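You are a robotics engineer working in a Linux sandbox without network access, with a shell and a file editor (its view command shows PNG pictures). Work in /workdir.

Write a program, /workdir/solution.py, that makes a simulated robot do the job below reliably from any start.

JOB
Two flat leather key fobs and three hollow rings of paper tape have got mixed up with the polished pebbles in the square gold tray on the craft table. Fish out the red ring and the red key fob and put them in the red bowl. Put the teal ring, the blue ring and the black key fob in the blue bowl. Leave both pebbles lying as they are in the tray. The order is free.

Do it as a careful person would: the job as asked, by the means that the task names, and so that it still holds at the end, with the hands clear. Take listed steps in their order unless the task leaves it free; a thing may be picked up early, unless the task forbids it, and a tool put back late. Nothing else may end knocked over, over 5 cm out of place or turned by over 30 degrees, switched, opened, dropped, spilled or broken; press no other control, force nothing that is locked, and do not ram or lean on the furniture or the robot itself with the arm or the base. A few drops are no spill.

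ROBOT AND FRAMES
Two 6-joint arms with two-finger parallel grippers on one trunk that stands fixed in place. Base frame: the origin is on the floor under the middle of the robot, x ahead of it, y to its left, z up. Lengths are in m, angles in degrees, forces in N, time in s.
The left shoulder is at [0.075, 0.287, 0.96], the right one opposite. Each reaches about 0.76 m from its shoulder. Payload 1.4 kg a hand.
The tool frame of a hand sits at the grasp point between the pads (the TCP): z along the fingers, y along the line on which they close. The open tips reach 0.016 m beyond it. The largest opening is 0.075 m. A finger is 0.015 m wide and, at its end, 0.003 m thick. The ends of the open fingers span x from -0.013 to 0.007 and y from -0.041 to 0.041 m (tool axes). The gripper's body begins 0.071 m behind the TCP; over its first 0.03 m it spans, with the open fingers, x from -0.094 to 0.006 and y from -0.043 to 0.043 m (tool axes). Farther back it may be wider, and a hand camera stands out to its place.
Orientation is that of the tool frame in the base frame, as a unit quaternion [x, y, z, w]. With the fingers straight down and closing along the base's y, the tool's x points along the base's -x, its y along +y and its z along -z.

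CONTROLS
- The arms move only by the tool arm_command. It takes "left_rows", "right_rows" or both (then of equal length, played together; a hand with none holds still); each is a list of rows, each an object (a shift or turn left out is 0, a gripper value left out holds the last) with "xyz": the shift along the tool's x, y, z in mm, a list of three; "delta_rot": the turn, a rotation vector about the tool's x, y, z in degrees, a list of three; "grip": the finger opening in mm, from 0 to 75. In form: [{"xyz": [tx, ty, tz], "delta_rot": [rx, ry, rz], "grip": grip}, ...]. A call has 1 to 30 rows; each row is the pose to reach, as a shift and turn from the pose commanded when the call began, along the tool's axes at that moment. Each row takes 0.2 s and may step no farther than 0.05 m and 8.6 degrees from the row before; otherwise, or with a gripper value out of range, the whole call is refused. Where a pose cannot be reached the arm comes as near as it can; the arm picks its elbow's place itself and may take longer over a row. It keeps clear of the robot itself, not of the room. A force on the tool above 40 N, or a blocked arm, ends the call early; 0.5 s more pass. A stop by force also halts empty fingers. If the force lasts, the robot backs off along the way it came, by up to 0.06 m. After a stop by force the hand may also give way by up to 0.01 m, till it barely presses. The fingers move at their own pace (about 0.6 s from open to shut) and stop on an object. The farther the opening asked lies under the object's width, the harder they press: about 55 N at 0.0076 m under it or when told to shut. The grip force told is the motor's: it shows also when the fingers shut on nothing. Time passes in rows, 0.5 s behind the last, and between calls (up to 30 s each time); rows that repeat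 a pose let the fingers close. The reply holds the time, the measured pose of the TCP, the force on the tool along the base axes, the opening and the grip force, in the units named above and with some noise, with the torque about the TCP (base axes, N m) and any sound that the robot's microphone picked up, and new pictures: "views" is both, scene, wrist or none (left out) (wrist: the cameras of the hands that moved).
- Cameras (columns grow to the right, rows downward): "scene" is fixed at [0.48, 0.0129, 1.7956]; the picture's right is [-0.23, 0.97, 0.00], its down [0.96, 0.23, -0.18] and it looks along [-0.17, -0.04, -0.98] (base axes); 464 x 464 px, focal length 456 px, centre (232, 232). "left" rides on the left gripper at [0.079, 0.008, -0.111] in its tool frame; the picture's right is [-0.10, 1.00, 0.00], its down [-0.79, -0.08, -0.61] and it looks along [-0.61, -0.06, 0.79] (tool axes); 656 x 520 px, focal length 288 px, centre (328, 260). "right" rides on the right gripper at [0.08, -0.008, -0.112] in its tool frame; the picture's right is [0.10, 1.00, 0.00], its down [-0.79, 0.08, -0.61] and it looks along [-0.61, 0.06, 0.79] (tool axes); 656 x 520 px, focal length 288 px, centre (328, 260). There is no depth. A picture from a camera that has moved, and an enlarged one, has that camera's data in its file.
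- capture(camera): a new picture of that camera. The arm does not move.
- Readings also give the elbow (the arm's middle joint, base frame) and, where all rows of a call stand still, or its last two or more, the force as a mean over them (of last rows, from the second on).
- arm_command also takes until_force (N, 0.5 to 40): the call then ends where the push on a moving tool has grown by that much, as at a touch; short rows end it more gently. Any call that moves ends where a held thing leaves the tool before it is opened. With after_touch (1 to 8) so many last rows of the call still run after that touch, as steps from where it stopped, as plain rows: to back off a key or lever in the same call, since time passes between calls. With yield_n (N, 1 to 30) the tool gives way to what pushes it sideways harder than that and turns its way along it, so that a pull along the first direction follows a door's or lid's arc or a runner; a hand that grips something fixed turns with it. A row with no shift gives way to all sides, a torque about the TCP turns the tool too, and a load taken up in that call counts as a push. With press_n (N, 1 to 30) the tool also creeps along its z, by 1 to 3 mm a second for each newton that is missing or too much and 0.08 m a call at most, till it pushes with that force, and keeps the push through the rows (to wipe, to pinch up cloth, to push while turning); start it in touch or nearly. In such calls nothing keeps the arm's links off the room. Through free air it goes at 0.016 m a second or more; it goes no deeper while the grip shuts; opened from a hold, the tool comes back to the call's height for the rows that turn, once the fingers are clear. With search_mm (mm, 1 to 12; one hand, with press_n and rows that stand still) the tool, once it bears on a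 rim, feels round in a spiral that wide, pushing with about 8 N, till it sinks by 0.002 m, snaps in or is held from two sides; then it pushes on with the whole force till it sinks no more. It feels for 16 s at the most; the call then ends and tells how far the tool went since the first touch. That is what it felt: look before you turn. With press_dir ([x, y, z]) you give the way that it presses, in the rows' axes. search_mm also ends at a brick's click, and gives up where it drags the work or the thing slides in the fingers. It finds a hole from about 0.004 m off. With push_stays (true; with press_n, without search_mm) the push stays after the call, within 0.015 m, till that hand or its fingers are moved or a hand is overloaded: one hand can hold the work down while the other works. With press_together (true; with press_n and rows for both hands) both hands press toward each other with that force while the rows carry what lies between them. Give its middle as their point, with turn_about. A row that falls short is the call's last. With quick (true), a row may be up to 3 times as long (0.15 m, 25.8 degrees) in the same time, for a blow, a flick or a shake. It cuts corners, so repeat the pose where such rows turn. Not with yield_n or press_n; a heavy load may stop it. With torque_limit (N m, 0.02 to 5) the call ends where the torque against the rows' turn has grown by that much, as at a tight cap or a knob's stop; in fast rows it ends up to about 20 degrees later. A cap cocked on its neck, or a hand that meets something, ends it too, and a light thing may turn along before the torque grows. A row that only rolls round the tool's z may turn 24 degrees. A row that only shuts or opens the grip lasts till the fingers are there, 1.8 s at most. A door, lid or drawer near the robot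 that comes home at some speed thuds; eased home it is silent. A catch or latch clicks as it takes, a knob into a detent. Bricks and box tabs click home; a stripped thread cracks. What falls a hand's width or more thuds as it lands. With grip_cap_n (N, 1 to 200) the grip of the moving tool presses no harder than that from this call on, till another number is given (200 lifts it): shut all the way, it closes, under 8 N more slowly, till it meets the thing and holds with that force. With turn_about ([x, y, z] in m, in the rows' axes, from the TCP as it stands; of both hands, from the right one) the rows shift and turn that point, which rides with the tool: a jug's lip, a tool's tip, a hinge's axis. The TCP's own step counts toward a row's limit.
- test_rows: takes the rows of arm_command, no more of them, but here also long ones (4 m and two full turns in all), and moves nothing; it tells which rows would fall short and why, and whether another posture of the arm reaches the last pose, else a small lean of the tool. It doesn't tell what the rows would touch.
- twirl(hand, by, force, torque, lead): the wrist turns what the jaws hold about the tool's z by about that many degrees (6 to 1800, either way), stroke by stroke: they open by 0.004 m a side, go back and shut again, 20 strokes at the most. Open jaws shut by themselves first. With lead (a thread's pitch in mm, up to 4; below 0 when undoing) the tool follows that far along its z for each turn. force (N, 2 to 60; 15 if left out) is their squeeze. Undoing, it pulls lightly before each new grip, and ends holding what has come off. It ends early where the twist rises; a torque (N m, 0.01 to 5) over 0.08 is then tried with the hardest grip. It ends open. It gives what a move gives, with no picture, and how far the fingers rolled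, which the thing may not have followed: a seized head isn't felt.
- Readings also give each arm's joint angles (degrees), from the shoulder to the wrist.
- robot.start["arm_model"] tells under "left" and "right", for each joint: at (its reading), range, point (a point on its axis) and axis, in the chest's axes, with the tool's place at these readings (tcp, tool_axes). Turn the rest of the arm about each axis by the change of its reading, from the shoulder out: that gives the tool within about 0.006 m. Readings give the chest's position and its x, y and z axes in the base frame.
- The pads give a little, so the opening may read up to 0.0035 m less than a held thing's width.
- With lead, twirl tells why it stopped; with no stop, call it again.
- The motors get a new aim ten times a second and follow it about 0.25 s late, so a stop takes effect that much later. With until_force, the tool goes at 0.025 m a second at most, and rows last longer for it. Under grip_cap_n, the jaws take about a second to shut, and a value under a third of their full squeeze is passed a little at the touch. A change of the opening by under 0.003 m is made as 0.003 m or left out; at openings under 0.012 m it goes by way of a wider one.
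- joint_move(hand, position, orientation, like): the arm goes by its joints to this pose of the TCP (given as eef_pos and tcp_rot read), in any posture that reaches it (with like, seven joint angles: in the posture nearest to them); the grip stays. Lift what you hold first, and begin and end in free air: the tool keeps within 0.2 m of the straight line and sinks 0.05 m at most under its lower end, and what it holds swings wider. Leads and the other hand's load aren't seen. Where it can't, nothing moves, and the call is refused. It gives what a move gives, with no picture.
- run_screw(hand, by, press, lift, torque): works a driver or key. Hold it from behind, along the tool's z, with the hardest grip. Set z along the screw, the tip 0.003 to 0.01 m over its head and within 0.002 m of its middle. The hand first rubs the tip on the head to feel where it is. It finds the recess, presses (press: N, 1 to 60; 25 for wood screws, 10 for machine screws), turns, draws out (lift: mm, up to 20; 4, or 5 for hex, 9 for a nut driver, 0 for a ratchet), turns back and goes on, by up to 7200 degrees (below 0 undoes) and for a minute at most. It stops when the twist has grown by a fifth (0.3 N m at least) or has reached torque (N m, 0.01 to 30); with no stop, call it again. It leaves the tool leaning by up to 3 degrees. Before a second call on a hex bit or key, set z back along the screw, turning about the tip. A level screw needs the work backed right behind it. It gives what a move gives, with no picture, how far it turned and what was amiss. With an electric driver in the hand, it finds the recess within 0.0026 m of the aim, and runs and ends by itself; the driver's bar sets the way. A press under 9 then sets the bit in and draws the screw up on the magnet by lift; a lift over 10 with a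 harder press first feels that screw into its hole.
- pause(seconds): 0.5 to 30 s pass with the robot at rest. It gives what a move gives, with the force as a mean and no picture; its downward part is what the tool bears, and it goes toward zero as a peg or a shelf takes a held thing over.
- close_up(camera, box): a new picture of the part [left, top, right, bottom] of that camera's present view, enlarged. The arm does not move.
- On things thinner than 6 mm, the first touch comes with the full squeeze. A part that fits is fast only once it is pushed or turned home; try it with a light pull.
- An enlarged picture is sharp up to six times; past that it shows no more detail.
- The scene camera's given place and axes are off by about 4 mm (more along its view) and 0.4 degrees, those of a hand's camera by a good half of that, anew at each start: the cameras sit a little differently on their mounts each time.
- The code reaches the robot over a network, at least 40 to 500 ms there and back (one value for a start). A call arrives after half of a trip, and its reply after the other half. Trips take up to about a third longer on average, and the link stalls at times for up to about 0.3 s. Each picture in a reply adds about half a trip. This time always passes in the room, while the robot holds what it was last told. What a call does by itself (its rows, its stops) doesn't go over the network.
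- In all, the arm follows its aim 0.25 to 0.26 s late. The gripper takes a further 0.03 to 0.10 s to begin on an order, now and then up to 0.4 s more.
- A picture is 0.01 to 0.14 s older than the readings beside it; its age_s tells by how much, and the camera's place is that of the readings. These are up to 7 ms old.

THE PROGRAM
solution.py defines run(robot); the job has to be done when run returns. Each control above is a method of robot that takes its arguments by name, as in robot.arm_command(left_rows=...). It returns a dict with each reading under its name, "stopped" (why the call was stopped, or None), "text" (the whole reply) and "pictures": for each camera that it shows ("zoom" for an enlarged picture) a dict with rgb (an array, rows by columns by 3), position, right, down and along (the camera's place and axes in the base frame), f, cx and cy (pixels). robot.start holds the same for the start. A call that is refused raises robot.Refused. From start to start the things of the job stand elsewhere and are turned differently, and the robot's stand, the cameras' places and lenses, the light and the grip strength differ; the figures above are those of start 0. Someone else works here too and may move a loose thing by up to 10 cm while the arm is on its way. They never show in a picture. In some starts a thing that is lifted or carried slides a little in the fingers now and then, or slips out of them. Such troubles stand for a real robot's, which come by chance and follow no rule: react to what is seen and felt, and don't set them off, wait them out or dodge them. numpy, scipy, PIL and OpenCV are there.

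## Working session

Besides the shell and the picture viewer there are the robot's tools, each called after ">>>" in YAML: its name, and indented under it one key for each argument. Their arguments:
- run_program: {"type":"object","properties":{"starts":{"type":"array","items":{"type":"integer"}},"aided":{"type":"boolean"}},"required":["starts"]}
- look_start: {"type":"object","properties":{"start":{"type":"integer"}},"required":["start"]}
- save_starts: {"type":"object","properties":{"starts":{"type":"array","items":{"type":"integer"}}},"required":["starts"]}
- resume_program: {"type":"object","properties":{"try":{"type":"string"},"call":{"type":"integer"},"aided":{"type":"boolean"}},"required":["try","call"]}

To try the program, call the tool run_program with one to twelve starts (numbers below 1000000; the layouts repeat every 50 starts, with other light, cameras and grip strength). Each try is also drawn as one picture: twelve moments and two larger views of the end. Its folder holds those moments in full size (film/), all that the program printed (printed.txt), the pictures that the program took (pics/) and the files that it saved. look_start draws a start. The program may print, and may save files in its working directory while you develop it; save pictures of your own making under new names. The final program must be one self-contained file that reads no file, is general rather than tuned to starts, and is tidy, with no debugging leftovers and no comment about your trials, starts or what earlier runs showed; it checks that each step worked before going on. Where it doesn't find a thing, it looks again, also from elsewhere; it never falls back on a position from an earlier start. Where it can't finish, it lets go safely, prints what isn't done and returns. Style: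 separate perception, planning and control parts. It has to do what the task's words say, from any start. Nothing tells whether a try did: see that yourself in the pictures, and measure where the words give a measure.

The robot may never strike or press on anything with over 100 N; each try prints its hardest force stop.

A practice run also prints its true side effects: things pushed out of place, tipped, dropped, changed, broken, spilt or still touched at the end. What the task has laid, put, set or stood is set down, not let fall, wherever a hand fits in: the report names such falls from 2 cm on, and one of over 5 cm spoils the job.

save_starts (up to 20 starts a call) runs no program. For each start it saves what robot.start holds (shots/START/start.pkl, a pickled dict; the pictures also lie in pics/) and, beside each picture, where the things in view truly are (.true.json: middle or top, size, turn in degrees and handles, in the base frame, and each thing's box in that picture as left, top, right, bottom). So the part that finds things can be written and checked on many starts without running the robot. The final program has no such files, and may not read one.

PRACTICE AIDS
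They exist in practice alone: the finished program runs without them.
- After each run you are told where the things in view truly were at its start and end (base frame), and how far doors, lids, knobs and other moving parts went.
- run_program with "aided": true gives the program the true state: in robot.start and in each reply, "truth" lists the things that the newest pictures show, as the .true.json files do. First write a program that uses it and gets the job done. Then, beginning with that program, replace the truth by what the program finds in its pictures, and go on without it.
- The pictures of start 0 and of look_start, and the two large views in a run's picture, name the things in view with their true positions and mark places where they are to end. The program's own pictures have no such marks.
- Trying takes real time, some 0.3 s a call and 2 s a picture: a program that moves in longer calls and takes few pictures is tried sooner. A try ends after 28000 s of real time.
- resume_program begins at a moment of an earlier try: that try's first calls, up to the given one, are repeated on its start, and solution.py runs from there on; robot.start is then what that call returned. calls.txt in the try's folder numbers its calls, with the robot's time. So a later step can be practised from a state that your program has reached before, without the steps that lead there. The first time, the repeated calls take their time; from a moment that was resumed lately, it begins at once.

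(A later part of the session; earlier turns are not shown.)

```bash
cd /workdir && ls && cat build.sh && wc -l src/*.py solution.py && cat src/a_head.py
```

```text
base_x.py
build.sh
colstat.py
core.py
dev.py
fingerfit.py
jtrace.py
kin.py
lg.py
old
perc.py
pics
runs
shape1.py
shape2.py
shots
solution.py
src
start0
t1.py
t2.py
t3.py
t4.py
t5.py
t6.py
t7.py
trace.py
view
viz.py
#!/bin/sh
# ./build.sh [final | drop seed]
cd /workdir
cat src/a_head.py src/b_perception.py src/c_planning.py src/d_control.py > /tmp/all.py
{ cat /tmp/all.py; printf '\n\ndebug = print\n'; } > core.py
if [ "$1" = final ]; then grep -v 'debug(' /tmp/all.py > solution.py
else { cat /tmp/all.py; sed "s/__DROPS__/${1:-0}/" src/z_debug.py; } > solution.py; fi
python3 -c "import core, solution"
   193 src/a_head.py
   467 src/b_perception.py
   258 src/c_planning.py
   460 src/d_control.py
    50 src/z_debug.py
  1428 solution.py
  2856 total
"""Sort the tape rings and key fobs out of the gold tray into the red and the blue bowl.

The scene camera surveys the table while the arms are out of its way. Close to a thing, the hand's
camera fits the known outlines to its picture, which tells where the hand truly is. Each thing is
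taken, carried low and set down; the next survey checks the result. Lengths are in metres, angles in
radians.
"""
from dataclasses import dataclass, field, replace

import cv2
import numpy as np
from scipy import ndimage
from scipy.spatial.transform import Rotation

UP = np.array([0.0, 0.0, 1.0])
DEG = np.pi / 180


# ======================================================================================
# Geometry, and the shapes of the things and of the hand
# ======================================================================================

def turn(vector):
    """Rotation matrix (or matrices) of a rotation vector."""
    return Rotation.from_rotvec(vector).as_matrix()


def turn_between(start, end):
    """Rotation vector, in base axes, that takes one orientation to another."""
    return Rotation.from_matrix(end @ np.swapaxes(start, -1, -2)).as_rotvec()


def unit(vector):
    return vector / np.maximum(np.linalg.norm(vector, axis=-1, keepdims=True), 1e-12)


def heading(angle):
    return np.array([np.cos(angle), np.sin(angle), 0.0])


def apart(a, b):
    """Level distance between two points."""
    return float(np.linalg.norm(a[:2] - b[:2]))


@dataclass(frozen=True, eq=False)
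class Pose:
    p: np.ndarray
    R: np.ndarray

    def __matmul__(self, other):
        return Pose(self.place(other.p), self.R @ other.R)

    def place(self, points):
        return np.asarray(points) @ self.R.T + self.p

    def inverse(self):
        return Pose(-self.p @ self.R, self.R.T)

    def shifted(self, shift):
        return Pose(self.p + shift, self.R)

    def nudged(self, step, pivot=None):
        """Shifted by step[:3] and turned by step[3:] about the pivot, all in base axes."""
        pivot = self.p if pivot is None else pivot
        R = turn(step[3:])
        return Pose(pivot + step[:3] + R @ (self.p - pivot), R @ self.R)

    def step_to(self, other):
        return np.r_[other.p - self.p, turn_between(self.R, other.R)]


def rounded_box(half_x, half_y, radii):
    """Anticlockwise outline of a rectangle with the given corner radii."""
    arcs = []
    for k, (sign, radius) in enumerate(zip(((1, 1), (-1, 1), (-1, -1), (1, -1)), radii)):
        angles = (k + (np.arange(12) + 0.5) / 12) * np.pi / 2
        centre = np.array(sign) * (np.array([half_x, half_y]) - radius)
        arcs.append(centre + radius * np.c_[np.cos(angles), np.sin(angles)])
    return np.vstack(arcs)


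def circle(radius):
    return rounded_box(radius, radius, [radius] * 4)


def at_height(outline, *heights):
    return np.vstack([np.c_[outline, np.full(len(outline), z)] for z in heights])


def convex_outline(points):
    """Anticlockwise outline of the points as seen from above."""
    return cv2.convexHull(np.ascontiguousarray(points[:, :2], np.float32))[:, 0].astype(float)


@dataclass(frozen=True, eq=False)
class Shape:
    """A thing's form in its own frame."""
    name: str
    corners: np.ndarray  # their convex hull is its outline; of a bowl or tray, the rim
    core: np.ndarray     # points at which its colour shows from any side
    symmetry: float      # turn about its z after which it looks nearly the same; 0 for round things


TABLE_Z = 0.80
WORK_AREA = np.array([0.48, 0.0, TABLE_Z])

FOB_THICKNESS = 0.0035
FOB_OUTLINE = rounded_box(0.030, 0.020, (0.008, 0.016, 0.016, 0.008))
FOB = Shape("key fob", at_height(FOB_OUTLINE, FOB_THICKNESS / 2, -FOB_THICKNESS / 2),
            at_height(np.vstack([0.8 * FOB_OUTLINE, 0.4 * FOB_OUTLINE[::2]]), 0.0), np.pi)

RING_RADIUS, RING_BORE, RING_HEIGHT = 0.0218, 0.0148, 0.016
RING = Shape("ring", at_height(circle(RING_RADIUS), RING_HEIGHT / 2, -RING_HEIGHT / 2),
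             at_height(circle((RING_RADIUS + RING_BORE) / 2), 0.0), 0.0)

BOWL_RADIUS, BOWL_FLOOR_RADIUS = 0.0599, 0.048
BOWL_FLOOR_Z, BOWL_RIM_Z = TABLE_Z + 0.005, TABLE_Z + 0.0405
BOWL = Shape("bowl", at_height(circle(BOWL_RADIUS), 0.0), at_height(circle(0.9 * BOWL_RADIUS), 0.0), 0.0)

TRAY_HALF, TRAY_FLOOR_HALF = 0.135, 0.126
TRAY_FLOOR_Z, TRAY_RIM_Z = TABLE_Z + 0.004, TABLE_Z + 0.045
TRAY_OUTLINE = rounded_box(TRAY_HALF, TRAY_HALF, [0.003] * 4)
TRAY = Shape("tray", at_height(TRAY_OUTLINE, 0.0), at_height(rounded_box(0.115, 0.115, [0.05] * 4), 0.0), np.pi / 2)

PEBBLE_HEIGHT = 0.019


@dataclass(frozen=True, eq=False)
class Thing:
    shape: Shape
    colour: str
    pose: Pose

    @classmethod
    def lying(cls, shape, colour, point, level):
        """Level, over the point, with its lowest corner at this height."""
        return cls(shape, colour, Pose(np.r_[point[:2], level - shape.corners[:, 2].min()], np.eye(3)))

    @property
    def name(self):
        return f"{self.colour} {self.shape.name}"

    @property
    def corners(self):
        return self.pose.place(self.shape.corners)

    @property
    def bottom(self):
        return self.corners[:, 2].min()

    @property
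    def tilt(self):
        return np.arccos(min(abs(self.pose.R[2, 2]), 1.0))

    def at(self, pose):
        return replace(self, pose=pose)

    def turned(self, R):
        """In another orientation, resting at the same height."""
        thing = self.at(Pose(self.pose.p, R))
        return thing.at(thing.pose.shifted((self.bottom - thing.bottom) * UP))

    def levelled(self):
        return self.turned(turn(np.arctan2(self.pose.R[1, 0], self.pose.R[0, 0]) * UP))


def room_in_bowl(points, bowl):
    """Distance of each point from the bowl's inner wall; negative in the wall and beyond it."""
    wall = np.interp(points[:, 2], (BOWL_FLOOR_Z, BOWL_RIM_Z), (BOWL_FLOOR_RADIUS, BOWL_RADIUS - 0.003))
    inward = wall - np.linalg.norm(points[:, :2] - bowl.pose.p[:2], axis=1)
    above = points[:, 2] - BOWL_RIM_Z
    return np.where(above > 0, np.hypot(np.maximum(inward, 0), above), inward)


# A finger in tool axes, level by level from its end: z, least x, greatest x, thickness.
FINGER_LEVELS = np.array([
    (0.016, -0.005, 0.007, 0.003), (0.006, -0.014, 0.007, 0.0045), (-0.004, -0.023, 0.007, 0.0062),
    (-0.014, -0.032, 0.007, 0.009), (-0.024, -0.042, 0.008, 0.012), (-0.035, -0.055, 0.008, 0.017),
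    (-0.045, -0.075, 0.010, 0.024), (-0.056, -0.094, 0.010, 0.031)])
# The end of a finger as the hand's camera sees it; y counts from the pad.
FINGER_SILHOUETTE = np.array([(5.7, 6.2, -4.6), (5.9, 2.45, 15.3), (4.95, 0.1, 15.4), (-4.8, 0.0, 15.0),
                              (-18.7, 0.0, 0.1)]) / 1000
TIP_CORNER = np.array([0.0065, 0.0, 0.016])
CAMERA_CENTRE = np.array([0.085, 0.0, -0.118])
CAMERA_RADIUS = 0.026
FULL_GAP = 0.075


def finger_points(gap, side):
    """Points on the finger at +y (side 1) or -y (side -1), in tool axes, eight for each level."""
    return np.array([(x, side * (gap / 2 + y), z) for z, back, front, thickness in FINGER_LEVELS
                     for x in np.linspace(back, front, 4) for y in (0.0, thickness)])
```

```bash
cd /workdir && cat src/b_perception.py
```

```text
# ======================================================================================
# Perception
# ======================================================================================

# How freely a fit may move something: standard deviations of shift (x, y, z) and turn (x, y, z).
FIXED = np.zeros(6)
SURVEYED = np.array([0.0007, 0.0007, 0.0005, 0, 0, 1 * DEG])
RESTING = np.array([0.002, 0.002, 0.002, 2 * DEG, 2 * DEG, 5 * DEG])
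SLIDING = np.array([0.01, 0.01, 0.006, 0, 0, 15 * DEG])
TUMBLED = np.array([0.006, 0.006, 0.008, 12 * DEG, 12 * DEG, 15 * DEG])
IN_THE_FINGERS = np.array([0.003, 0.0003, 0.003, 1 * DEG, 10 * DEG, 1 * DEG])

SEEN = 0.6        # quality from which a thing counts as found
WELL_SEEN = 0.85  # quality beyond which no better fit is sought
OUTLINE_POINTS = 64


@dataclass(frozen=True, eq=False)
class View:
    """A picture with its camera. `clear` is 1 where nothing known hides the room."""
    rgb: np.ndarray
    pose: Pose
    focal: float
    centre: np.ndarray
    clear: np.ndarray

    @classmethod
    def of(cls, picture):
        axes = Rotation.from_matrix(np.column_stack([picture[k] for k in ("right", "down", "along")]))
        rgb = np.asarray(picture["rgb"], np.float32)
        return cls(rgb, Pose(np.array(picture["position"], float), axes.as_matrix()), picture["f"],
                   np.array([picture["cx"], picture["cy"]]) - 0.5, np.ones(rgb.shape[:2], np.float32))

    def at(self, pose):
        return replace(self, pose=pose)

    def project(self, points):
        local = self.pose.inverse().place(points)
        return self.centre + self.focal * local[..., :2] / np.maximum(local[..., 2:], 0.01)

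    def on_plane(self, pixels, z):
        """Where the rays through these pixels meet the level plane at height z."""
        flat = (np.asarray(pixels, float) - self.centre) / self.focal
        rays = np.concatenate([flat, np.ones_like(flat[..., :1])], -1) @ self.pose.R.T
        return self.pose.p + rays * (z - self.pose.p[2]) / np.minimum(rays[..., 2:], -0.05)

    def scale(self, point):
        """Pixels per metre at that point."""
        return self.focal / max(self.pose.inverse().place(point)[2], 0.05)

    def covered_by(self, points, grow=0):
        """Mask of the convex hull of these points, grown by so many pixels."""
        mask = np.zeros(self.clear.shape, np.uint8)
        pixels = np.round(np.clip(self.project(points), -9000, 9000)).astype(np.int32)
        return grown(cv2.fillConvexPoly(mask, cv2.convexHull(pixels), 1), grow)

    def without(self, *bodies, grow=5):
        clear = self.clear.copy()
        for points in bodies:
            clear[self.covered_by(points, grow)] = 0
        return replace(self, clear=clear)

    def rest_on(self, thing, level):
        """The thing moved along the line of sight till its lowest corner is at this height."""
        z = thing.pose.p[2] + level - thing.bottom
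        return thing.at(Pose(self.on_plane(self.project(thing.pose.p), z), thing.pose.R))


def grown(mask, pixels):
    width = 2 * int(round(pixels)) + 1
    return cv2.dilate(mask.astype(np.uint8), cv2.getStructuringElement(cv2.MORPH_ELLIPSE, (width, width))) > 0


def sample(image, pixels):
    """Values of the image at rows of pixel positions; 0 outside it."""
    pixels = pixels.astype(np.float32)
    return cv2.remap(image, pixels[..., 0], pixels[..., 1], cv2.INTER_LINEAR)


# ---- colours and edges

def colour_mask(view, colour):
    r, g, b = cv2.GaussianBlur(view.rgb, (0, 0), 0.7).transpose(2, 0, 1) + 1
    if colour == "red":
        return (r > 1.9 * g) & (r > 1.9 * b)
    if colour == "blue":
        return (b > 1.2 * g) & (b > 1.3 * r)
    if colour == "teal":
        return (g > 1.3 * r) & (b > 1.15 * r) & (b < 1.2 * g)
    if colour == "black":
        most, least = np.maximum(np.maximum(r, g), b), np.minimum(np.minimum(r, g), b)
        return (most < 0.55 * np.quantile(r, 0.75)) & (most < 1.5 * least + 8)
    wood = (r > g) & (g > 1.15 * b)  # gold is yellower and brighter than the table
    return (g / r > np.median((g / r)[wood]) + 0.05) & (g > np.median(g[wood])) & (g > 0.95 * b)


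def feature_image(view, colour):
    """Three channels: where the colour is, and the direction of edges as cosine and sine of twice their angle."""
    smooth = cv2.GaussianBlur(view.rgb, (0, 0), 1.2)
    dx, dy = (cv2.Sobel(smooth, -1, *order) / 8 for order in ((1, 0), (0, 1)))
    xx, yy, xy = (dx * dx).sum(2), (dy * dy).sum(2), (dx * dy).sum(2)
    strength = xx + yy + 4.0 ** 2
    image = np.dstack([colour_mask(view, colour), (xx - yy) / strength, 2 * xy / strength]) * view.clear[..., None]
    return cv2.GaussianBlur(image.astype(np.float32), (0, 0), 1.0)


def contrast_image(view, colour):
    """A first channel that mostly rises from a thing to its background, and others that may change either way."""
    r, g, b = view.rgb.transpose(2, 0, 1)
    if colour == "gold":
        return np.dstack([b + r - 2 * g, 0 * r])
    return np.dstack([np.minimum(r, g), 0.6 * view.rgb])


def find_edges(view, image, pixels, normals, reach):
    """A steep, near edge of a contrast image along each normal. Gives (offset in pixels, edge found, spot in sight)."""
    steps = np.arange(-reach - 2, reach + 2.1, 0.5)
    spots = pixels[:, None] + steps[None, :, None] * normals[:, None]
    clear = sample(view.clear, spots)
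    slopes = ndimage.gaussian_filter1d(sample(image, spots), 1.5, axis=1, order=1)
    slope = slopes[..., 0] + np.linalg.norm(slopes[..., 1:], axis=2)
    slope[ndimage.minimum_filter1d(clear, 7, axis=1) < 0.99] = 0
    peaks = np.where(slope == ndimage.maximum_filter1d(slope, 3, axis=1), slope, 0) / (1 + (steps / reach) ** 2 * 3)
    peak = peaks[:, 4:-4].argmax(1) + 4
    before, top, after = (slope[np.arange(len(peak)), peak + k] for k in (-1, 0, 1))
    in_sight = clear[:, len(steps) // 2] > 0.99
    found = in_sight & (top > 2) & (top >= before) & (top >= after)
    offset = steps[peak] + 0.25 * np.clip((before - after) / np.minimum(before - 2 * top + after, -1e-6), -2, 2)
    return offset, found, in_sight


# ---- fitting known shapes

def outline_of(view, thing, corners, count):
    """Evenly spread points round these corners of the thing as seen, and their outward normals in the picture."""
    pixels = view.project(thing.pose.place(corners))
    starts = cv2.convexHull(pixels.astype(np.float32), returnPoints=False).ravel()
    ends = np.roll(starts, -1)
    sides = pixels[ends] - pixels[starts]
    lengths = np.linalg.norm(sides, axis=1)
    bounds = np.r_[0, np.cumsum(lengths)]
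    along = (np.arange(count) + 0.5) / count * bounds[-1]
    side = np.clip(np.searchsorted(bounds, along) - 1, 0, len(starts) - 1)
    share = ((along - bounds[side]) / np.maximum(lengths[side], 1e-9))[:, None]
    points = corners[starts[side]] * (1 - share) + corners[ends[side]] * share
    return thing.pose.place(points), unit(np.c_[sides[side, 1], -sides[side, 0]])


def model_edges(view, thing, with_face=True):
    """Points on the edges that the thing shows, outline first, and their normals in the picture."""
    points, normals = outline_of(view, thing, thing.shape.corners, OUTLINE_POINTS)
    facing = thing.pose.R[:, 2] @ unit(view.pose.p - thing.pose.p)
    if thing.shape is RING and with_face and abs(facing) > 0.3:
        for radius, outward in ((RING_RADIUS, 1), (RING_BORE, -1)):
            face = outline_of(view, thing, at_height(circle(radius), np.sign(facing) * RING_HEIGHT / 2), 40)
            points, normals = np.vstack([points, face[0]]), np.vstack([normals, outward * face[1]])
    return points, normals


def normal_gradient(view, points, normals):
    """How many pixels each point travels along its normal per metre of shift in the room."""
    local = view.pose.inverse().place(points)
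    depth = np.maximum(local[:, 2:], 0.01)
    inward = -(normals * local[:, :2]).sum(1, keepdims=True) / depth
    return (view.focal / depth * np.c_[normals, inward]) @ view.pose.R.T


def robust_step(jacobian, misfit, state, tolerance):
    """Change of the state, counted in standard deviations of its prior, that best explains the misfit."""
    step = np.zeros(len(state))
    for _ in range(6):
        weights = 2 / (1 + ((misfit - jacobian @ step) / tolerance) ** 2)
        weighted = jacobian.T * weights
        step = np.linalg.solve(weighted @ jacobian + np.eye(len(state)), weighted @ misfit - state)
    return step


@dataclass
class Fit:
    view: View
    things: list
    support: list  # for each thing, the share of its edges in sight that the picture shows
    sight: list    # for each thing, the share of its edges that is in sight


def fit_outlines(view, things, freedoms, camera_freedom=FIXED, pivot=None, reaches=(8, 5, 4, 3, 3), aligned=0):
    """Move the things and the camera, each within its freedom, till their edges lie on those of the picture.

    Edges are sought within each of the reaches (pixels) in turn, for the first `aligned` things only close by.
    """
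    pivot = view.pose.p if pivot is None else pivot
    images = [contrast_image(view, thing.colour) for thing in things]
    spread = np.concatenate([camera_freedom, *freedoms, [0.3]])  # the last is a common offset of all edges
    state = np.zeros(len(spread))
    fit = Fit(view, things, [], [])
    for widest in reaches:
        blocks, misfits, fit.support, fit.sight = [], [], [], []
        for k, (thing, image) in enumerate(zip(fit.things, images)):
            reach = min(widest, 4) if k < aligned else widest
            points, normals = model_edges(fit.view, thing, with_face=reach <= 4)
            offset, found, in_sight = find_edges(fit.view, image, fit.view.project(points), normals, reach)
            offset -= state[-1] * spread[-1]
            gradient = normal_gradient(fit.view, points, normals)
            block = np.zeros((len(points), len(spread)))
            block[:, :6] = -np.c_[gradient, np.cross(points - pivot, gradient)]
            block[:, 6 * k + 6:6 * k + 12] = np.c_[gradient, np.cross(points - thing.pose.p, gradient)]
            block[:, -1] = 1
            blocks.append(block[found] * spread)
            misfits.append(offset[found])
            fit.support.append((found & (np.abs(offset) < 1.5)).sum() / max(in_sight.sum(), 0.4 * len(points)))
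            fit.sight.append(in_sight.mean())
        state += robust_step(np.vstack(blocks), np.concatenate(misfits), state, max(0.5, widest / 5))
        steps = (state * spread)[:-1].reshape(-1, 6)
        fit.view = view.at(view.pose.nudged(steps[0], pivot))
        fit.things = [thing.at(thing.pose.nudged(step)) for thing, step in zip(things, steps[1:])]
    return fit


# ---- searching

def best_match(view, thing, features, around, radius):
    """Slide the thing over the picture within a radius of a point. Gives (score, the thing where it fits best)."""
    region = view.covered_by(around + at_height(circle(radius), 0.0))
    if not region.any():
        return -1.0, thing
    points, normals = model_edges(view, thing)
    middle = view.project(thing.pose.p)
    edge, core = view.project(points) - middle, view.project(thing.pose.place(thing.shape.core)) - middle
    beyond = (edge + normals * max(0.004 * view.scale(thing.pose.p), 2))[:OUTLINE_POINTS]
    half = int(np.abs(np.vstack([beyond, edge, core])).max()) + 2
    if half > 400:
        return -1.0, thing
    template = np.zeros((2 * half + 1, 2 * half + 1, 3), np.float32)
    nx, ny = normals.T
    for channel, spots, weights in ((0, core, 1.0), (0, beyond, -0.5), (1, edge, nx * nx - ny * ny), (2, edge, 2 * nx * ny)):
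        columns, rows = np.round(spots + half).astype(int).T
        np.add.at(template, (rows, columns, channel), weights / len(spots))
    left, top, width, height = cv2.boundingRect(region.astype(np.uint8))
    padded = cv2.copyMakeBorder(features, half, half, half, half, cv2.BORDER_CONSTANT)
    score = cv2.matchTemplate(padded[top:top + height + 2 * half, left:left + width + 2 * half], template, cv2.TM_CCORR)
    score[~region[top:top + height, left:left + width]] = -1
    row, column = np.unravel_index(score.argmax(), score.shape)
    return float(score[row, column]), thing.at(Pose(view.on_plane((left + column, top + row), thing.pose.p[2]), thing.pose.R))


def level_orientations(shape):
    return [turn(yaw * UP) for yaw in np.arange(0, max(shape.symmetry, 0.01), 15 * DEG)]


def tilted_orientations(shape):
    tilts, directions = ((0, 20, 40, 60, 80, 90), 12) if shape is RING else ((0, 25, 45, 65), 6)
    return [turn(tilt * DEG * heading(2 * np.pi * k / directions)) @ spin
            for tilt in tilts for k in range(directions if tilt else 1) for spin in level_orientations(shape)]


def refine(view, thing, features, freedom):
    """Fit a roughly placed thing to the picture, a fob either way round. Gives (quality up to 1, thing)."""
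    reach = max(4, round(0.004 * view.scale(thing.pose.p)))
    flips = (0, np.pi) if thing.shape is FOB else (0,)
    fits = [fit_outlines(view, [thing.turned(thing.pose.R @ turn(flip * UP))], [freedom], reaches=(reach, reach, 4, 3, 3))
            for flip in flips]
    fit = max(fits, key=lambda option: option.support[0])
    core = view.project(fit.things[0].pose.place(thing.shape.core))[None]
    coloured = sample(features, core)[..., 0].sum() / max(sample(view.clear, core).sum(), 1)
    return min(fit.support[0], 1.3 * coloured), fit.things[0]


def find(view, guess, radius, orientations=None, freedom=SLIDING):
    """Search within a radius of the guess for a thing that rests about as high, level unless told otherwise.

    Gives (quality, thing).
    """
    orientations = orientations or level_orientations(guess.shape)
    features = feature_image(view, guess.colour)
    matches = [best_match(view, guess.turned(R), features, guess.pose.p, radius) for R in orientations]
    matches.sort(key=lambda match: -match[0])
    fits = [refine(view, best_match(view, thing, features, thing.pose.p, 0.012)[1], features, freedom)
            for _, thing in matches[:2 if len(matches) < 20 else 8]]
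    return max(fits, key=lambda fit: fit[0])


def find_anyhow(view, guess, radius):
    """Like find, for a thing that may have turned over since it was last seen."""
    best = find(view, guess, radius, [guess.pose.R], TUMBLED if guess.tilt > 1 * DEG else SLIDING)
    if best[0] < WELL_SEEN:
        other = find(view, guess, radius, tilted_orientations(guess.shape), TUMBLED)
        if other[0] > best[0] + 0.05:
            return other
    return best


def find_pebbles(view, tray, known):
    """Outlines of whatever lies in the tray that is neither golden nor one of the known things."""
    r, g, b = cv2.GaussianBlur(view.rgb, (0, 0), 1.0).transpose(2, 0, 1)
    scale = view.scale(tray.pose.p)
    floor = view.covered_by(tray.pose.place(at_height(0.88 * TRAY_OUTLINE, TRAY_FLOOR_Z - TRAY_RIM_Z))) & (view.clear > 0)
    if not floor.any():
        return []
    mask = floor & (g < 0.8 * np.quantile(g[floor], 0.6)) & (b > 0.62 * r)
    for thing in known:
        mask &= ~view.covered_by(thing.corners, 0.002 * scale)
    labels, count = ndimage.label(grown(mask, 0.003 * scale))
    pebbles = []
    for label in range(1, count + 1):
        rows, columns = np.nonzero(mask & (labels == label))
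        if len(rows) > 1e-4 * scale ** 2:
            pebbles.append(convex_outline(view.on_plane(np.c_[columns, rows], TRAY_FLOOR_Z + PEBBLE_HEIGHT / 2)))
    return pebbles


# ---- the hand's camera

def calibrate_mount(view, gap):
    """Pose of a hand's camera in the tool frame, from the fingertips in its picture. Gives (quality, pose)."""
    points, tangents = [], []
    for side in (1, -1):
        line = (FINGER_SILHOUETTE + (0, gap / 2, 0)) * (1, side, 1)
        for start, end, count in zip(line, line[1:], (8, 3, 5, 8)):
            points += [start + (end - start) * k / (count + 1) for k in range(1, count + 1)]
            tangents += [side * unit(start - end)] * count
    points, tangents = np.array(points), np.array(tangents)
    image, spread, state, shifted = contrast_image(view, "black"), 0.004, np.zeros(3), view
    for reach in (14, 10, 6, 3, 3):
        pixels = shifted.project(points)
        along = shifted.project(points + 1e-4 * tangents) - pixels
        normals = unit(np.c_[along[:, 1], -along[:, 0]])
        offset, found, _ = find_edges(shifted, image, pixels, normals, reach)
        jacobian = -spread * normal_gradient(shifted, points, normals)
        state += robust_step(jacobian[found], offset[found], state, max(0.5, reach / 4))
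        shifted = view.at(view.pose.shifted(spread * state))
    return np.mean(found & (np.abs(offset) < 0.8)), shifted.pose


def locate_camera(view, expected, seen, landmarks, freedom, camera_freedom):
    """Move a hand's camera so that a thing seen in its picture is where it is expected, and the landmarks too."""
    view = view.at(view.pose.shifted(expected.pose.p - seen.pose.p))
    return fit_outlines(view, [expected.at(Pose(expected.pose.p, seen.pose.R)), *landmarks],
                        [freedom] + [SURVEYED] * len(landmarks), camera_freedom, expected.pose.p,
                        reaches=(16, 12, 8, 5, 4, 3, 3), aligned=1)


# ---- the scene camera

@dataclass
class Scene:
    tray: Thing = None
    bowls: dict = field(default_factory=dict)    # by colour
    items: dict = field(default_factory=dict)    # by name
    pebbles: list = field(default_factory=list)  # outlines

    def bowl_at(self, point):
        return next((bowl for bowl in self.bowls.values() if apart(point, bowl.pose.p) < BOWL_RADIUS - 0.004), None)

    def floor_at(self, point):
        if self.bowl_at(point):
            return BOWL_FLOOR_Z
        in_tray = np.abs(self.tray.pose.inverse().place(point)[:2]).max() < TRAY_HALF
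        return TRAY_FLOOR_Z if in_tray else TABLE_Z

    def others(self, item):
        return [thing for thing in self.items.values() if thing.name != item.name]

    def landmarks(self, item):
        """Things near the item whose places are known well."""
        level = [thing for thing in self.others(item) if thing.tilt < 1 * DEG and not self.bowl_at(thing.pose.p)]
        return [thing for thing in [*level, *self.bowls.values()] if apart(thing.pose.p, item.pose.p) < 0.15]

    def shift_bowl(self, bowl, shift):
        """Take note that a bowl has been moved with what lies in it."""
        for thing in list(self.items.values()):
            if self.bowl_at(thing.pose.p) is bowl:
                self.items[thing.name] = thing.at(thing.pose.shifted(shift))
        self.bowls[bowl.colour] = bowl.at(bowl.pose.shifted(shift))


class Surveyor:
    """Finds the tray, the bowls and the things with the scene camera."""

    def __init__(self, robot):
        self.robot = robot
        self.overview = None
        self.close_ups = {}

    def capture(self):
        self.overview = View.of(self.robot.capture(camera="scene")["pictures"]["scene"])
        self.close_ups = {}

    def close_up(self, key, point, half_width):
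        if key not in self.close_ups:
            size = np.array(self.overview.clear.shape[::-1])
            half = min(half_width * self.overview.scale(point), size.min() / 2)
            middle = np.clip(self.overview.project(point), half, size - half)
            box = [int(edge) for edge in np.r_[middle - half, middle + half]]
            self.close_ups[key] = View.of(self.robot.close_up(camera="scene", box=box)["pictures"]["zoom"])
        return self.close_ups[key]

    def find_vessel(self, shape, colour):
        """A bowl or the tray, or None."""
        rim, half_width = (BOWL_RIM_Z, 0.085) if shape is BOWL else (TRAY_RIM_Z, 0.19)
        quality, vessel = find(self.overview, Thing.lying(shape, colour, WORK_AREA, rim), 0.6)
        if quality < SEEN / 2:
            return None
        vessel = self.overview.rest_on(vessel, rim)
        view = self.close_up(vessel.name, vessel.pose.p, half_width)
        quality, vessel = find(view, vessel, 0.02, [vessel.pose.R])
        debug(f"  {vessel.name} {quality:.2f} {view.rest_on(vessel, rim).pose.p.round(4)}")
        return view.rest_on(vessel, rim) if quality > SEEN else None

    def places(self, scene, far):
        """Where to seek a thing: (view, middle, radius, the bowl that it would lie in)."""
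        bowls = list(scene.bowls.values())
        hidden = [np.vstack([bowl.corners, bowl.pose.place(at_height(circle(0.049), TABLE_Z - BOWL_RIM_Z))])
                  for bowl in bowls]
        yield self.close_up(scene.tray.name, scene.tray.pose.p, 0.19).without(*hidden, grow=1), scene.tray.pose.p, 0.17, None
        for bowl in bowls:
            yield self.close_up(bowl.name, bowl.pose.p, 0.085), bowl.pose.p, 0.04, bowl
        middles = [bowl.pose.p for bowl in bowls]
        if far:
            middles += [scene.tray.pose.p + (x, y, 0) for x in (-0.05, 0.2) for y in (-0.42, -0.14, 0.14, 0.42)]
        for k, middle in enumerate(middles):
            yield self.close_up(k, middle, 0.21).without(*hidden, grow=1), middle, 0.19, None

    def find_item(self, scene, shape, colour, tilted, far):
        """The best sighting of a ring or fob as (quality, thing); None for the thing if there is none."""
        best = (0.0, None)
        for view, middle, radius, bowl in self.places(scene, far):
            guess = Thing.lying(shape, colour, middle, scene.floor_at(middle))
            view = view.without(*(item.corners for item in scene.items.values() if item.colour == colour), grow=2)
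            quality, item = (find(view, guess, radius, tilted_orientations(shape), TUMBLED) if tilted
                             else find(view, guess, radius))
            item = view.rest_on(item, guess.bottom)
            item = view.rest_on(item, scene.floor_at(item.pose.p))
            if quality > best[0] and (bowl is None or room_in_bowl(item.corners, bowl).min() > -0.005):
                best = (quality, item)
            if best[0] > WELL_SEEN:
                break
        return best

    def survey(self, wanted, covered, before):
        """The scene with the wanted things (shape, colour) that are in sight.

        The things named in `covered` may lie under others, and are not sought far. A vessel that cannot be
        seen now is taken to stand as in the scene before.
        """
        self.capture()
        scene = Scene(self.find_vessel(TRAY, "gold") or before.tray)
        if scene.tray is None:
            return scene
        for colour in ("red", "blue"):
            bowl = self.find_vessel(BOWL, colour) or before.bowls.get(colour)
            if bowl:
                scene.bowls[colour] = bowl
        for shape, colour in sorted(wanted, key=lambda kind: kind[0] is FOB):
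            name = f"{colour} {shape.name}"
            quality, item = self.find_item(scene, shape, colour, tilted=False, far=False)
            for far in (False, True):
                if name not in covered and quality < (SEEN if far else SEEN + 0.15):
                    quality, item = max((quality, item), self.find_item(scene, shape, colour, tilted=True, far=far),
                                        key=lambda sighting: sighting[0])
            debug(f"  {name} {quality:.2f}", "" if item is None else f"{item.pose.p.round(4)} tilt {item.tilt / DEG:.0f}")
            if quality > SEEN:
                scene.items[name] = item
        scene.pebbles = find_pebbles(self.close_up(scene.tray.name, scene.tray.pose.p, 0.19), scene.tray, scene.items.values())
        debug("  pebbles", [p.mean(0).round(3) for p in scene.pebbles])
        return scene
```

```bash
cd /workdir && cat src/c_planning.py
```

```text
# ======================================================================================
# Planning
# ======================================================================================

CARRY_Z = TRAY_RIM_Z + 0.012  # lowest point of the hand and its load on the way
LOOK_Z = TRAY_RIM_Z + 0.025   # fingertips for the first look at a thing
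SPARE_GAP = 0.018             # how much wider than a thing the fingers come down
RELEASE_GAP = 0.010           # how much wider than a thing they open to let it go
GRIP_DEPTH = 0.0065           # how far the fingertips reach below the middle of a thing
RING_SEAT = 0.0245            # two rings lie this far to each side of a bowl's middle


class Kinematics:
    """Joint model of one arm, for many poses at a time."""

    def __init__(self, start, side):
        model = start["arm_model"][side]
        chest = Pose(np.array(start["chest position"]), np.array(start["chest axes"]).T)
        joints = [k for k, axis in enumerate(model["axis"]) if any(axis)]
        self.home = np.radians(model["at"])[joints]
        self.limits = np.radians(model["range"])[joints]
        self.points = chest.place(np.array(model["point"])[joints])
        self.axes = unit(np.array(model["axis"])[joints] @ chest.R.T)
        self.tool = chest @ Pose(np.array(model["tcp"]), Rotation.from_matrix(np.array(model["tool_axes"]).T).as_matrix())
        self.shoulder = self.points[0]

    def azimuth(self, point):
        """Direction in which the point lies from the arm's first joint."""
        offset = point - self.shoulder
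        return np.arctan2(offset[..., 1], offset[..., 0])

    def forward(self, angles):
        """Tool positions, orientations and Jacobians for rows of joint angles."""
        R, shift = np.tile(np.eye(3), (len(angles), 1, 1)), np.zeros((len(angles), 3))
        axes, points = [], []
        for axis, point, change in zip(self.axes, self.points, (angles - self.home).T):
            axes.append(R @ axis)
            points.append(R @ point + shift)
            R = R @ turn(np.outer(change, axis))
            shift = points[-1] - R @ point
        position, axes, points = R @ self.tool.p + shift, np.stack(axes, 2), np.stack(points, 2)
        linear = np.cross(axes, position[:, :, None] - points, axis=1)
        return position, R @ self.tool.R, np.concatenate([linear, axes], 1)

    def inverse(self, poses):
        """Elbow-up joint angles for the poses, and how far each stays from the joints' ends (< 0: out of reach)."""
        position, R = np.array([pose.p for pose in poses]), np.array([pose.R for pose in poses])
        angles = np.tile(np.radians([0.0, 45, 70, 60, 90, 0]), (len(poses), 1))
        angles[:, 0] = self.azimuth(position) * self.axes[0, 2]
        roll = self.forward(angles)[1].transpose(0, 2, 1) @ R
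        angles[:, 5] = (np.arctan2(roll[:, 1, 0] - roll[:, 0, 1], roll[:, 0, 0] + roll[:, 1, 1])
                        * np.sign(self.axes[5] @ self.tool.R[:, 2]))
        weights = np.array([1, 1, 1, 0.2, 0.2, 0.2])
        for _ in range(20):
            reached, reached_R, jacobian = self.forward(angles)
            miss = np.c_[position - reached, turn_between(reached_R, R)] * weights
            jacobian = jacobian * weights[:, None]
            across = jacobian.transpose(0, 2, 1)
            change = np.linalg.solve(across @ jacobian + 1e-4 * np.eye(6), across @ miss[:, :, None])
            angles += np.clip(change[:, :, 0], -0.4, 0.4)
            angles[:, 2] = np.maximum(angles[:, 2], 20 * DEG)
        room = np.minimum(angles - self.limits[:, 0], self.limits[:, 1] - angles).min(1)
        room = np.minimum(room, (angles[:, 2] - 24 * DEG) / 3)
        return angles, np.where(np.linalg.norm(miss, axis=1) < 1e-3, room, -1.0)

    def swing(self, start, end, heights):
        """Poses from start to end along a straight line in joint space.

        `heights` gives a pose's lowest point; that changes evenly on the way.
        """
        (first, last), _ = self.inverse([start, end])
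        shares = np.linspace(0, 1, 41)[1:-1]
        positions, orientations, _ = self.forward(first + shares[:, None] * (last - first))
        wanted = heights(start) + shares * (heights(end) - heights(start))
        poses = [Pose(p, R) for p, R in zip(positions, orientations)]
        return [pose.shifted((z - heights(pose)) * UP) for pose, z in zip(poses, wanted)] + [end]


def tool_axes(closing, lean):
    """Fingers down and closing along a level line, their tips swung forward about that line by the lean."""
    return np.column_stack([np.cross(closing, -UP), closing, -UP]) @ turn([0, -lean, 0])


def lean_of(tool):
    return np.arctan2(-tool.R[2, 0], -tool.R[2, 2])


def lowest(tool, gap, load=None):
    """Height of the lowest point of the fingers and of their load (a thing in the tool frame)."""
    points = [finger_points(gap, side)[:16] for side in (1, -1)] + ([load.corners] if load else [])
    return tool.place(np.vstack(points))[:, 2].min()


def raised(tool, gap, height, load=None):
    """The tool pose moved up or down so that the lowest point of fingers and load is at this height."""
    return tool.shifted((height - lowest(tool, gap, load)) * UP)


class Obstacles:
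    """What the hand has to avoid while it takes or sets down an item, perhaps inside a bowl."""

    def __init__(self, scene, item, bowl):
        self.bowl = bowl
        self.bodies = [(outline, TRAY_FLOOR_Z + PEBBLE_HEIGHT) for outline in scene.pebbles]
        for inner, top in ((TRAY_FLOOR_HALF, TRAY_FLOOR_Z + 0.012), (TRAY_FLOOR_HALF + 0.003, TRAY_RIM_Z)):
            wall = at_height(np.array([(x, y) for x in (inner, TRAY_HALF) for y in (-TRAY_HALF, TRAY_HALF)]), 0.0)
            self.bodies += [(convex_outline(scene.tray.pose.place(wall @ turn(k * np.pi / 2 * UP))), top) for k in range(4)]
        for thing in [*scene.bowls.values(), *scene.others(item)]:
            if thing is not bowl:
                self.bodies.append((convex_outline(thing.corners[::3]), thing.corners[:, 2].max()))

    def distance(self, points):
        """Distance of each point from the nearest obstacle; negative inside."""
        nearest = room_in_bowl(points, self.bowl) if self.bowl else np.full(len(points), np.inf)
        for outline, top in self.bodies:
            sides = np.roll(outline, -1, 0) - outline
            normals = unit(np.c_[sides[:, 1], -sides[:, 0]])
            beside = (points[:, :2] @ normals.T - (outline * normals).sum(1)).max(1)
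            above = points[:, 2] - top
            nearest = np.minimum(nearest, np.where((beside > 0) & (above > 0), np.hypot(beside, above),
                                                   np.maximum(beside, above)))
        return nearest

    def clearance(self, tools, gaps):
        """Least room round the fingers and the camera, for each tool pose with its finger opening."""
        points = np.array([tool.place(np.vstack([finger_points(gap, 1), finger_points(gap, -1), CAMERA_CENTRE]))
                           for tool, gap in zip(tools, gaps)])
        room = self.distance(points.reshape(-1, 3)).reshape(len(tools), -1)
        return np.minimum(room[:, :-1].min(1), np.minimum(room[:, -1], points[:, -1, 2] - TRAY_RIM_Z + 0.015) - CAMERA_RADIUS)


def crowding(room):
    """Cost of having so little room."""
    return np.where(room > -0.002, (np.maximum(0.0, 0.010 - room) / 0.003) ** 2, np.inf)


def strain(arm, low, high):
    """Cost of each pair of poses for the arm's joints; infinite where one is out of reach."""
    angles, room = arm.kinematics.inverse([arm.as_read(pose) for pose in low + high])
    room = np.minimum(room[:len(low)], room[len(low):])
    cost = (np.maximum(0, 6 * DEG - room) / (3 * DEG)) ** 2 + (angles[:len(low), 5] / (90 * DEG)) ** 2
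    return np.where(room > 1 * DEG, cost, np.inf)


@dataclass
class Grasp:
    tool: Pose
    width: float    # of the thing between the pads
    gap: float      # opening with which the fingers come down
    on_floor: bool  # the fingertips have to bear on the floor to get hold of it
    cost: float


def closing_lines(item):
    """Level lines along which the fingers can close on the item, each with how far it is askew, and a cost."""
    if item.shape is RING:
        lines = [heading(yaw) for yaw in np.arange(0, 360, 10) * DEG]
        return [(line, np.arcsin(abs(line @ item.pose.R[:, 2])), 0.0) for line in lines]
    return [(sign * unit(axis * (1, 1, 0)), np.arcsin(min(abs(axis[2]), 1)), cost)
            for axis, cost in ((item.pose.R[:, 1], 0.0), (item.pose.R[:, 0], 3.0)) for sign in (1, -1)]


def grasp_options(item, floor):
    best_lean = 15 * DEG if item.shape is RING else 5 * DEG
    shifts = (0.0,) if item.shape is RING else (0.0, 0.008, -0.008)
    for line, askew, line_cost in closing_lines(item):
        if askew > (25 if item.shape is RING else 40) * DEG:
            continue
        width = np.ptp(item.corners @ line)
        tips = item.pose.p[2] - width / 2 * np.tan(askew) - GRIP_DEPTH
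        forward = np.cross(line, UP)
        for shift in shifts:
            corner = np.r_[item.pose.p[:2], max(tips, floor)] + (shift - 0.005) * forward
            for lean in np.arange(-6, 46, 3) * DEG:
                R = tool_axes(line, lean)
                tool = raised(Pose(corner - R @ TIP_CORNER, R), width, corner[2])
                for spare, spare_cost in ((SPARE_GAP, 0.0), (0.55 * SPARE_GAP, 2.0)):
                    cost = (line_cost + spare_cost + (askew / (10 * DEG)) ** 2 + abs(lean - best_lean) / (10 * DEG)
                            + abs(shift) / 0.004)
                    yield Grasp(tool, width, min(width + spare, FULL_GAP), tips < floor - 0.002, cost)


def plan_grasp(arm, scene, item, extra_cost):
    """Grasps that are in reach and free, the cheapest of each lean, best first."""
    options = list(grasp_options(item, scene.floor_at(item.pose.p)))
    if not options:
        return []
    tools = [option.tool for option in options]
    room = Obstacles(scene, item, scene.bowl_at(item.pose.p)).clearance(tools, [option.gap for option in options])
    costs = (crowding(room) + strain(arm, tools, [raised(option.tool, option.gap, LOOK_Z) for option in options])
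             + [option.cost + extra_cost(option) for option in options])
    by_lean = {}
    for k in np.argsort(costs):
        if np.isfinite(costs[k]):
            by_lean.setdefault(round(lean_of(tools[k]) / DEG), replace(options[k], cost=costs[k]))
    return list(by_lean.values())


def bowl_seats(arm, scene, item, bowl, rings_to_come):
    """Places (point, cost) for an item in a bowl, leaving room for the rings that are there or are to come."""
    contents = [thing for thing in scene.others(item) if scene.bowl_at(thing.pose.p) is bowl]
    rings = [thing for thing in contents if thing.shape is RING]
    middle = bowl.pose.p
    if item.shape is FOB or not (rings or rings_to_come):
        points = [middle]
    elif rings:
        points = [middle - RING_SEAT * unit((rings[0].pose.p - middle) * (1, 1, 0))]
    else:
        points = [middle + RING_SEAT * heading(arm.kinematics.azimuth(middle) + yaw) for yaw in (0, 1, -1)]
    seats = []
    for k, point in enumerate(points):
        under = [ring.corners[:, 2].max() for ring in rings if apart(point, ring.pose.p) < 2 * RING_RADIUS - 0.005]
        floor = max(under, default=BOWL_FLOOR_Z + (FOB_THICKNESS if item.shape is RING else 0))
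        seats.append((np.r_[point[:2], floor], float(k > 0)))
    return seats


def tray_seats(scene, item, towards):
    """The free places (point, cost) on the tray's floor that are nearest to a point."""
    grid = np.arange(-0.09, 0.091, 0.015)
    points = scene.tray.pose.place([(x, y, TRAY_FLOOR_Z - TRAY_RIM_Z) for x in grid for y in grid])
    room = Obstacles(scene, item, None).distance(points) - np.linalg.norm(item.shape.corners[:, :2], axis=1).max()
    costs = crowding(room - 0.005) + np.linalg.norm((points - towards)[:, :2], axis=1) / 0.03
    return [(points[k], costs[k] - costs.min()) for k in np.argsort(costs)[:3] if np.isfinite(costs[k])]


@dataclass
class Release:
    R: np.ndarray     # of the tool
    seat: np.ndarray  # the point under the load's middle on which it is to rest
    cost: float

    def tool(self, gap, load):
        return raised(Pose(self.seat - self.R @ load.pose.p, self.R), gap, self.seat[2], load)


def plan_release(arm, scene, load, gap, seats, bowl):
    """The best way to set a load down, as level as may be, on one of the seats; None if there is none."""
    level = np.arctan(load.pose.R[0, 2] / (load.pose.R[2, 2] or 1e-9))
    leans = np.unique(np.clip(np.r_[level + np.array([0, 6, -6, 12, -12]) * DEG, 0, 20 * DEG, 40 * DEG], -15 * DEG, 45 * DEG))
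    options = [Release(tool_axes(heading(yaw), lean), seat, seat_cost + np.hypot((lean - level) / (3 * DEG), 1) - 1)
               for seat, seat_cost in seats for lean in leans for yaw in np.arange(0, 360, 10) * DEG]
    if not options:
        return None
    tools = [option.tool(gap, load) for option in options]
    room = Obstacles(scene, load, bowl).clearance(tools, [gap] * len(tools))
    costs = (crowding(room + 0.002) + strain(arm, tools, [raised(tool, gap, CARRY_Z, load) for tool in tools])
             + [option.cost for option in options])
    return replace(options[costs.argmin()], cost=costs.min()) if np.isfinite(costs.min()) else None


def plan_look(arm, point):
    """A tool pose from which the hand's camera overlooks the surroundings of the point, or None."""
    across = heading(arm.kinematics.azimuth(point) + np.pi / 2)
    tools = [Pose(np.r_[point[:2], LOOK_Z + 0.06], tool_axes(across, lean)) for lean in np.arange(15, 61, 5) * DEG]
    return next((tool for tool, room in zip(tools, arm.kinematics.inverse(tools)[1]) if room > 3 * DEG), None)
```

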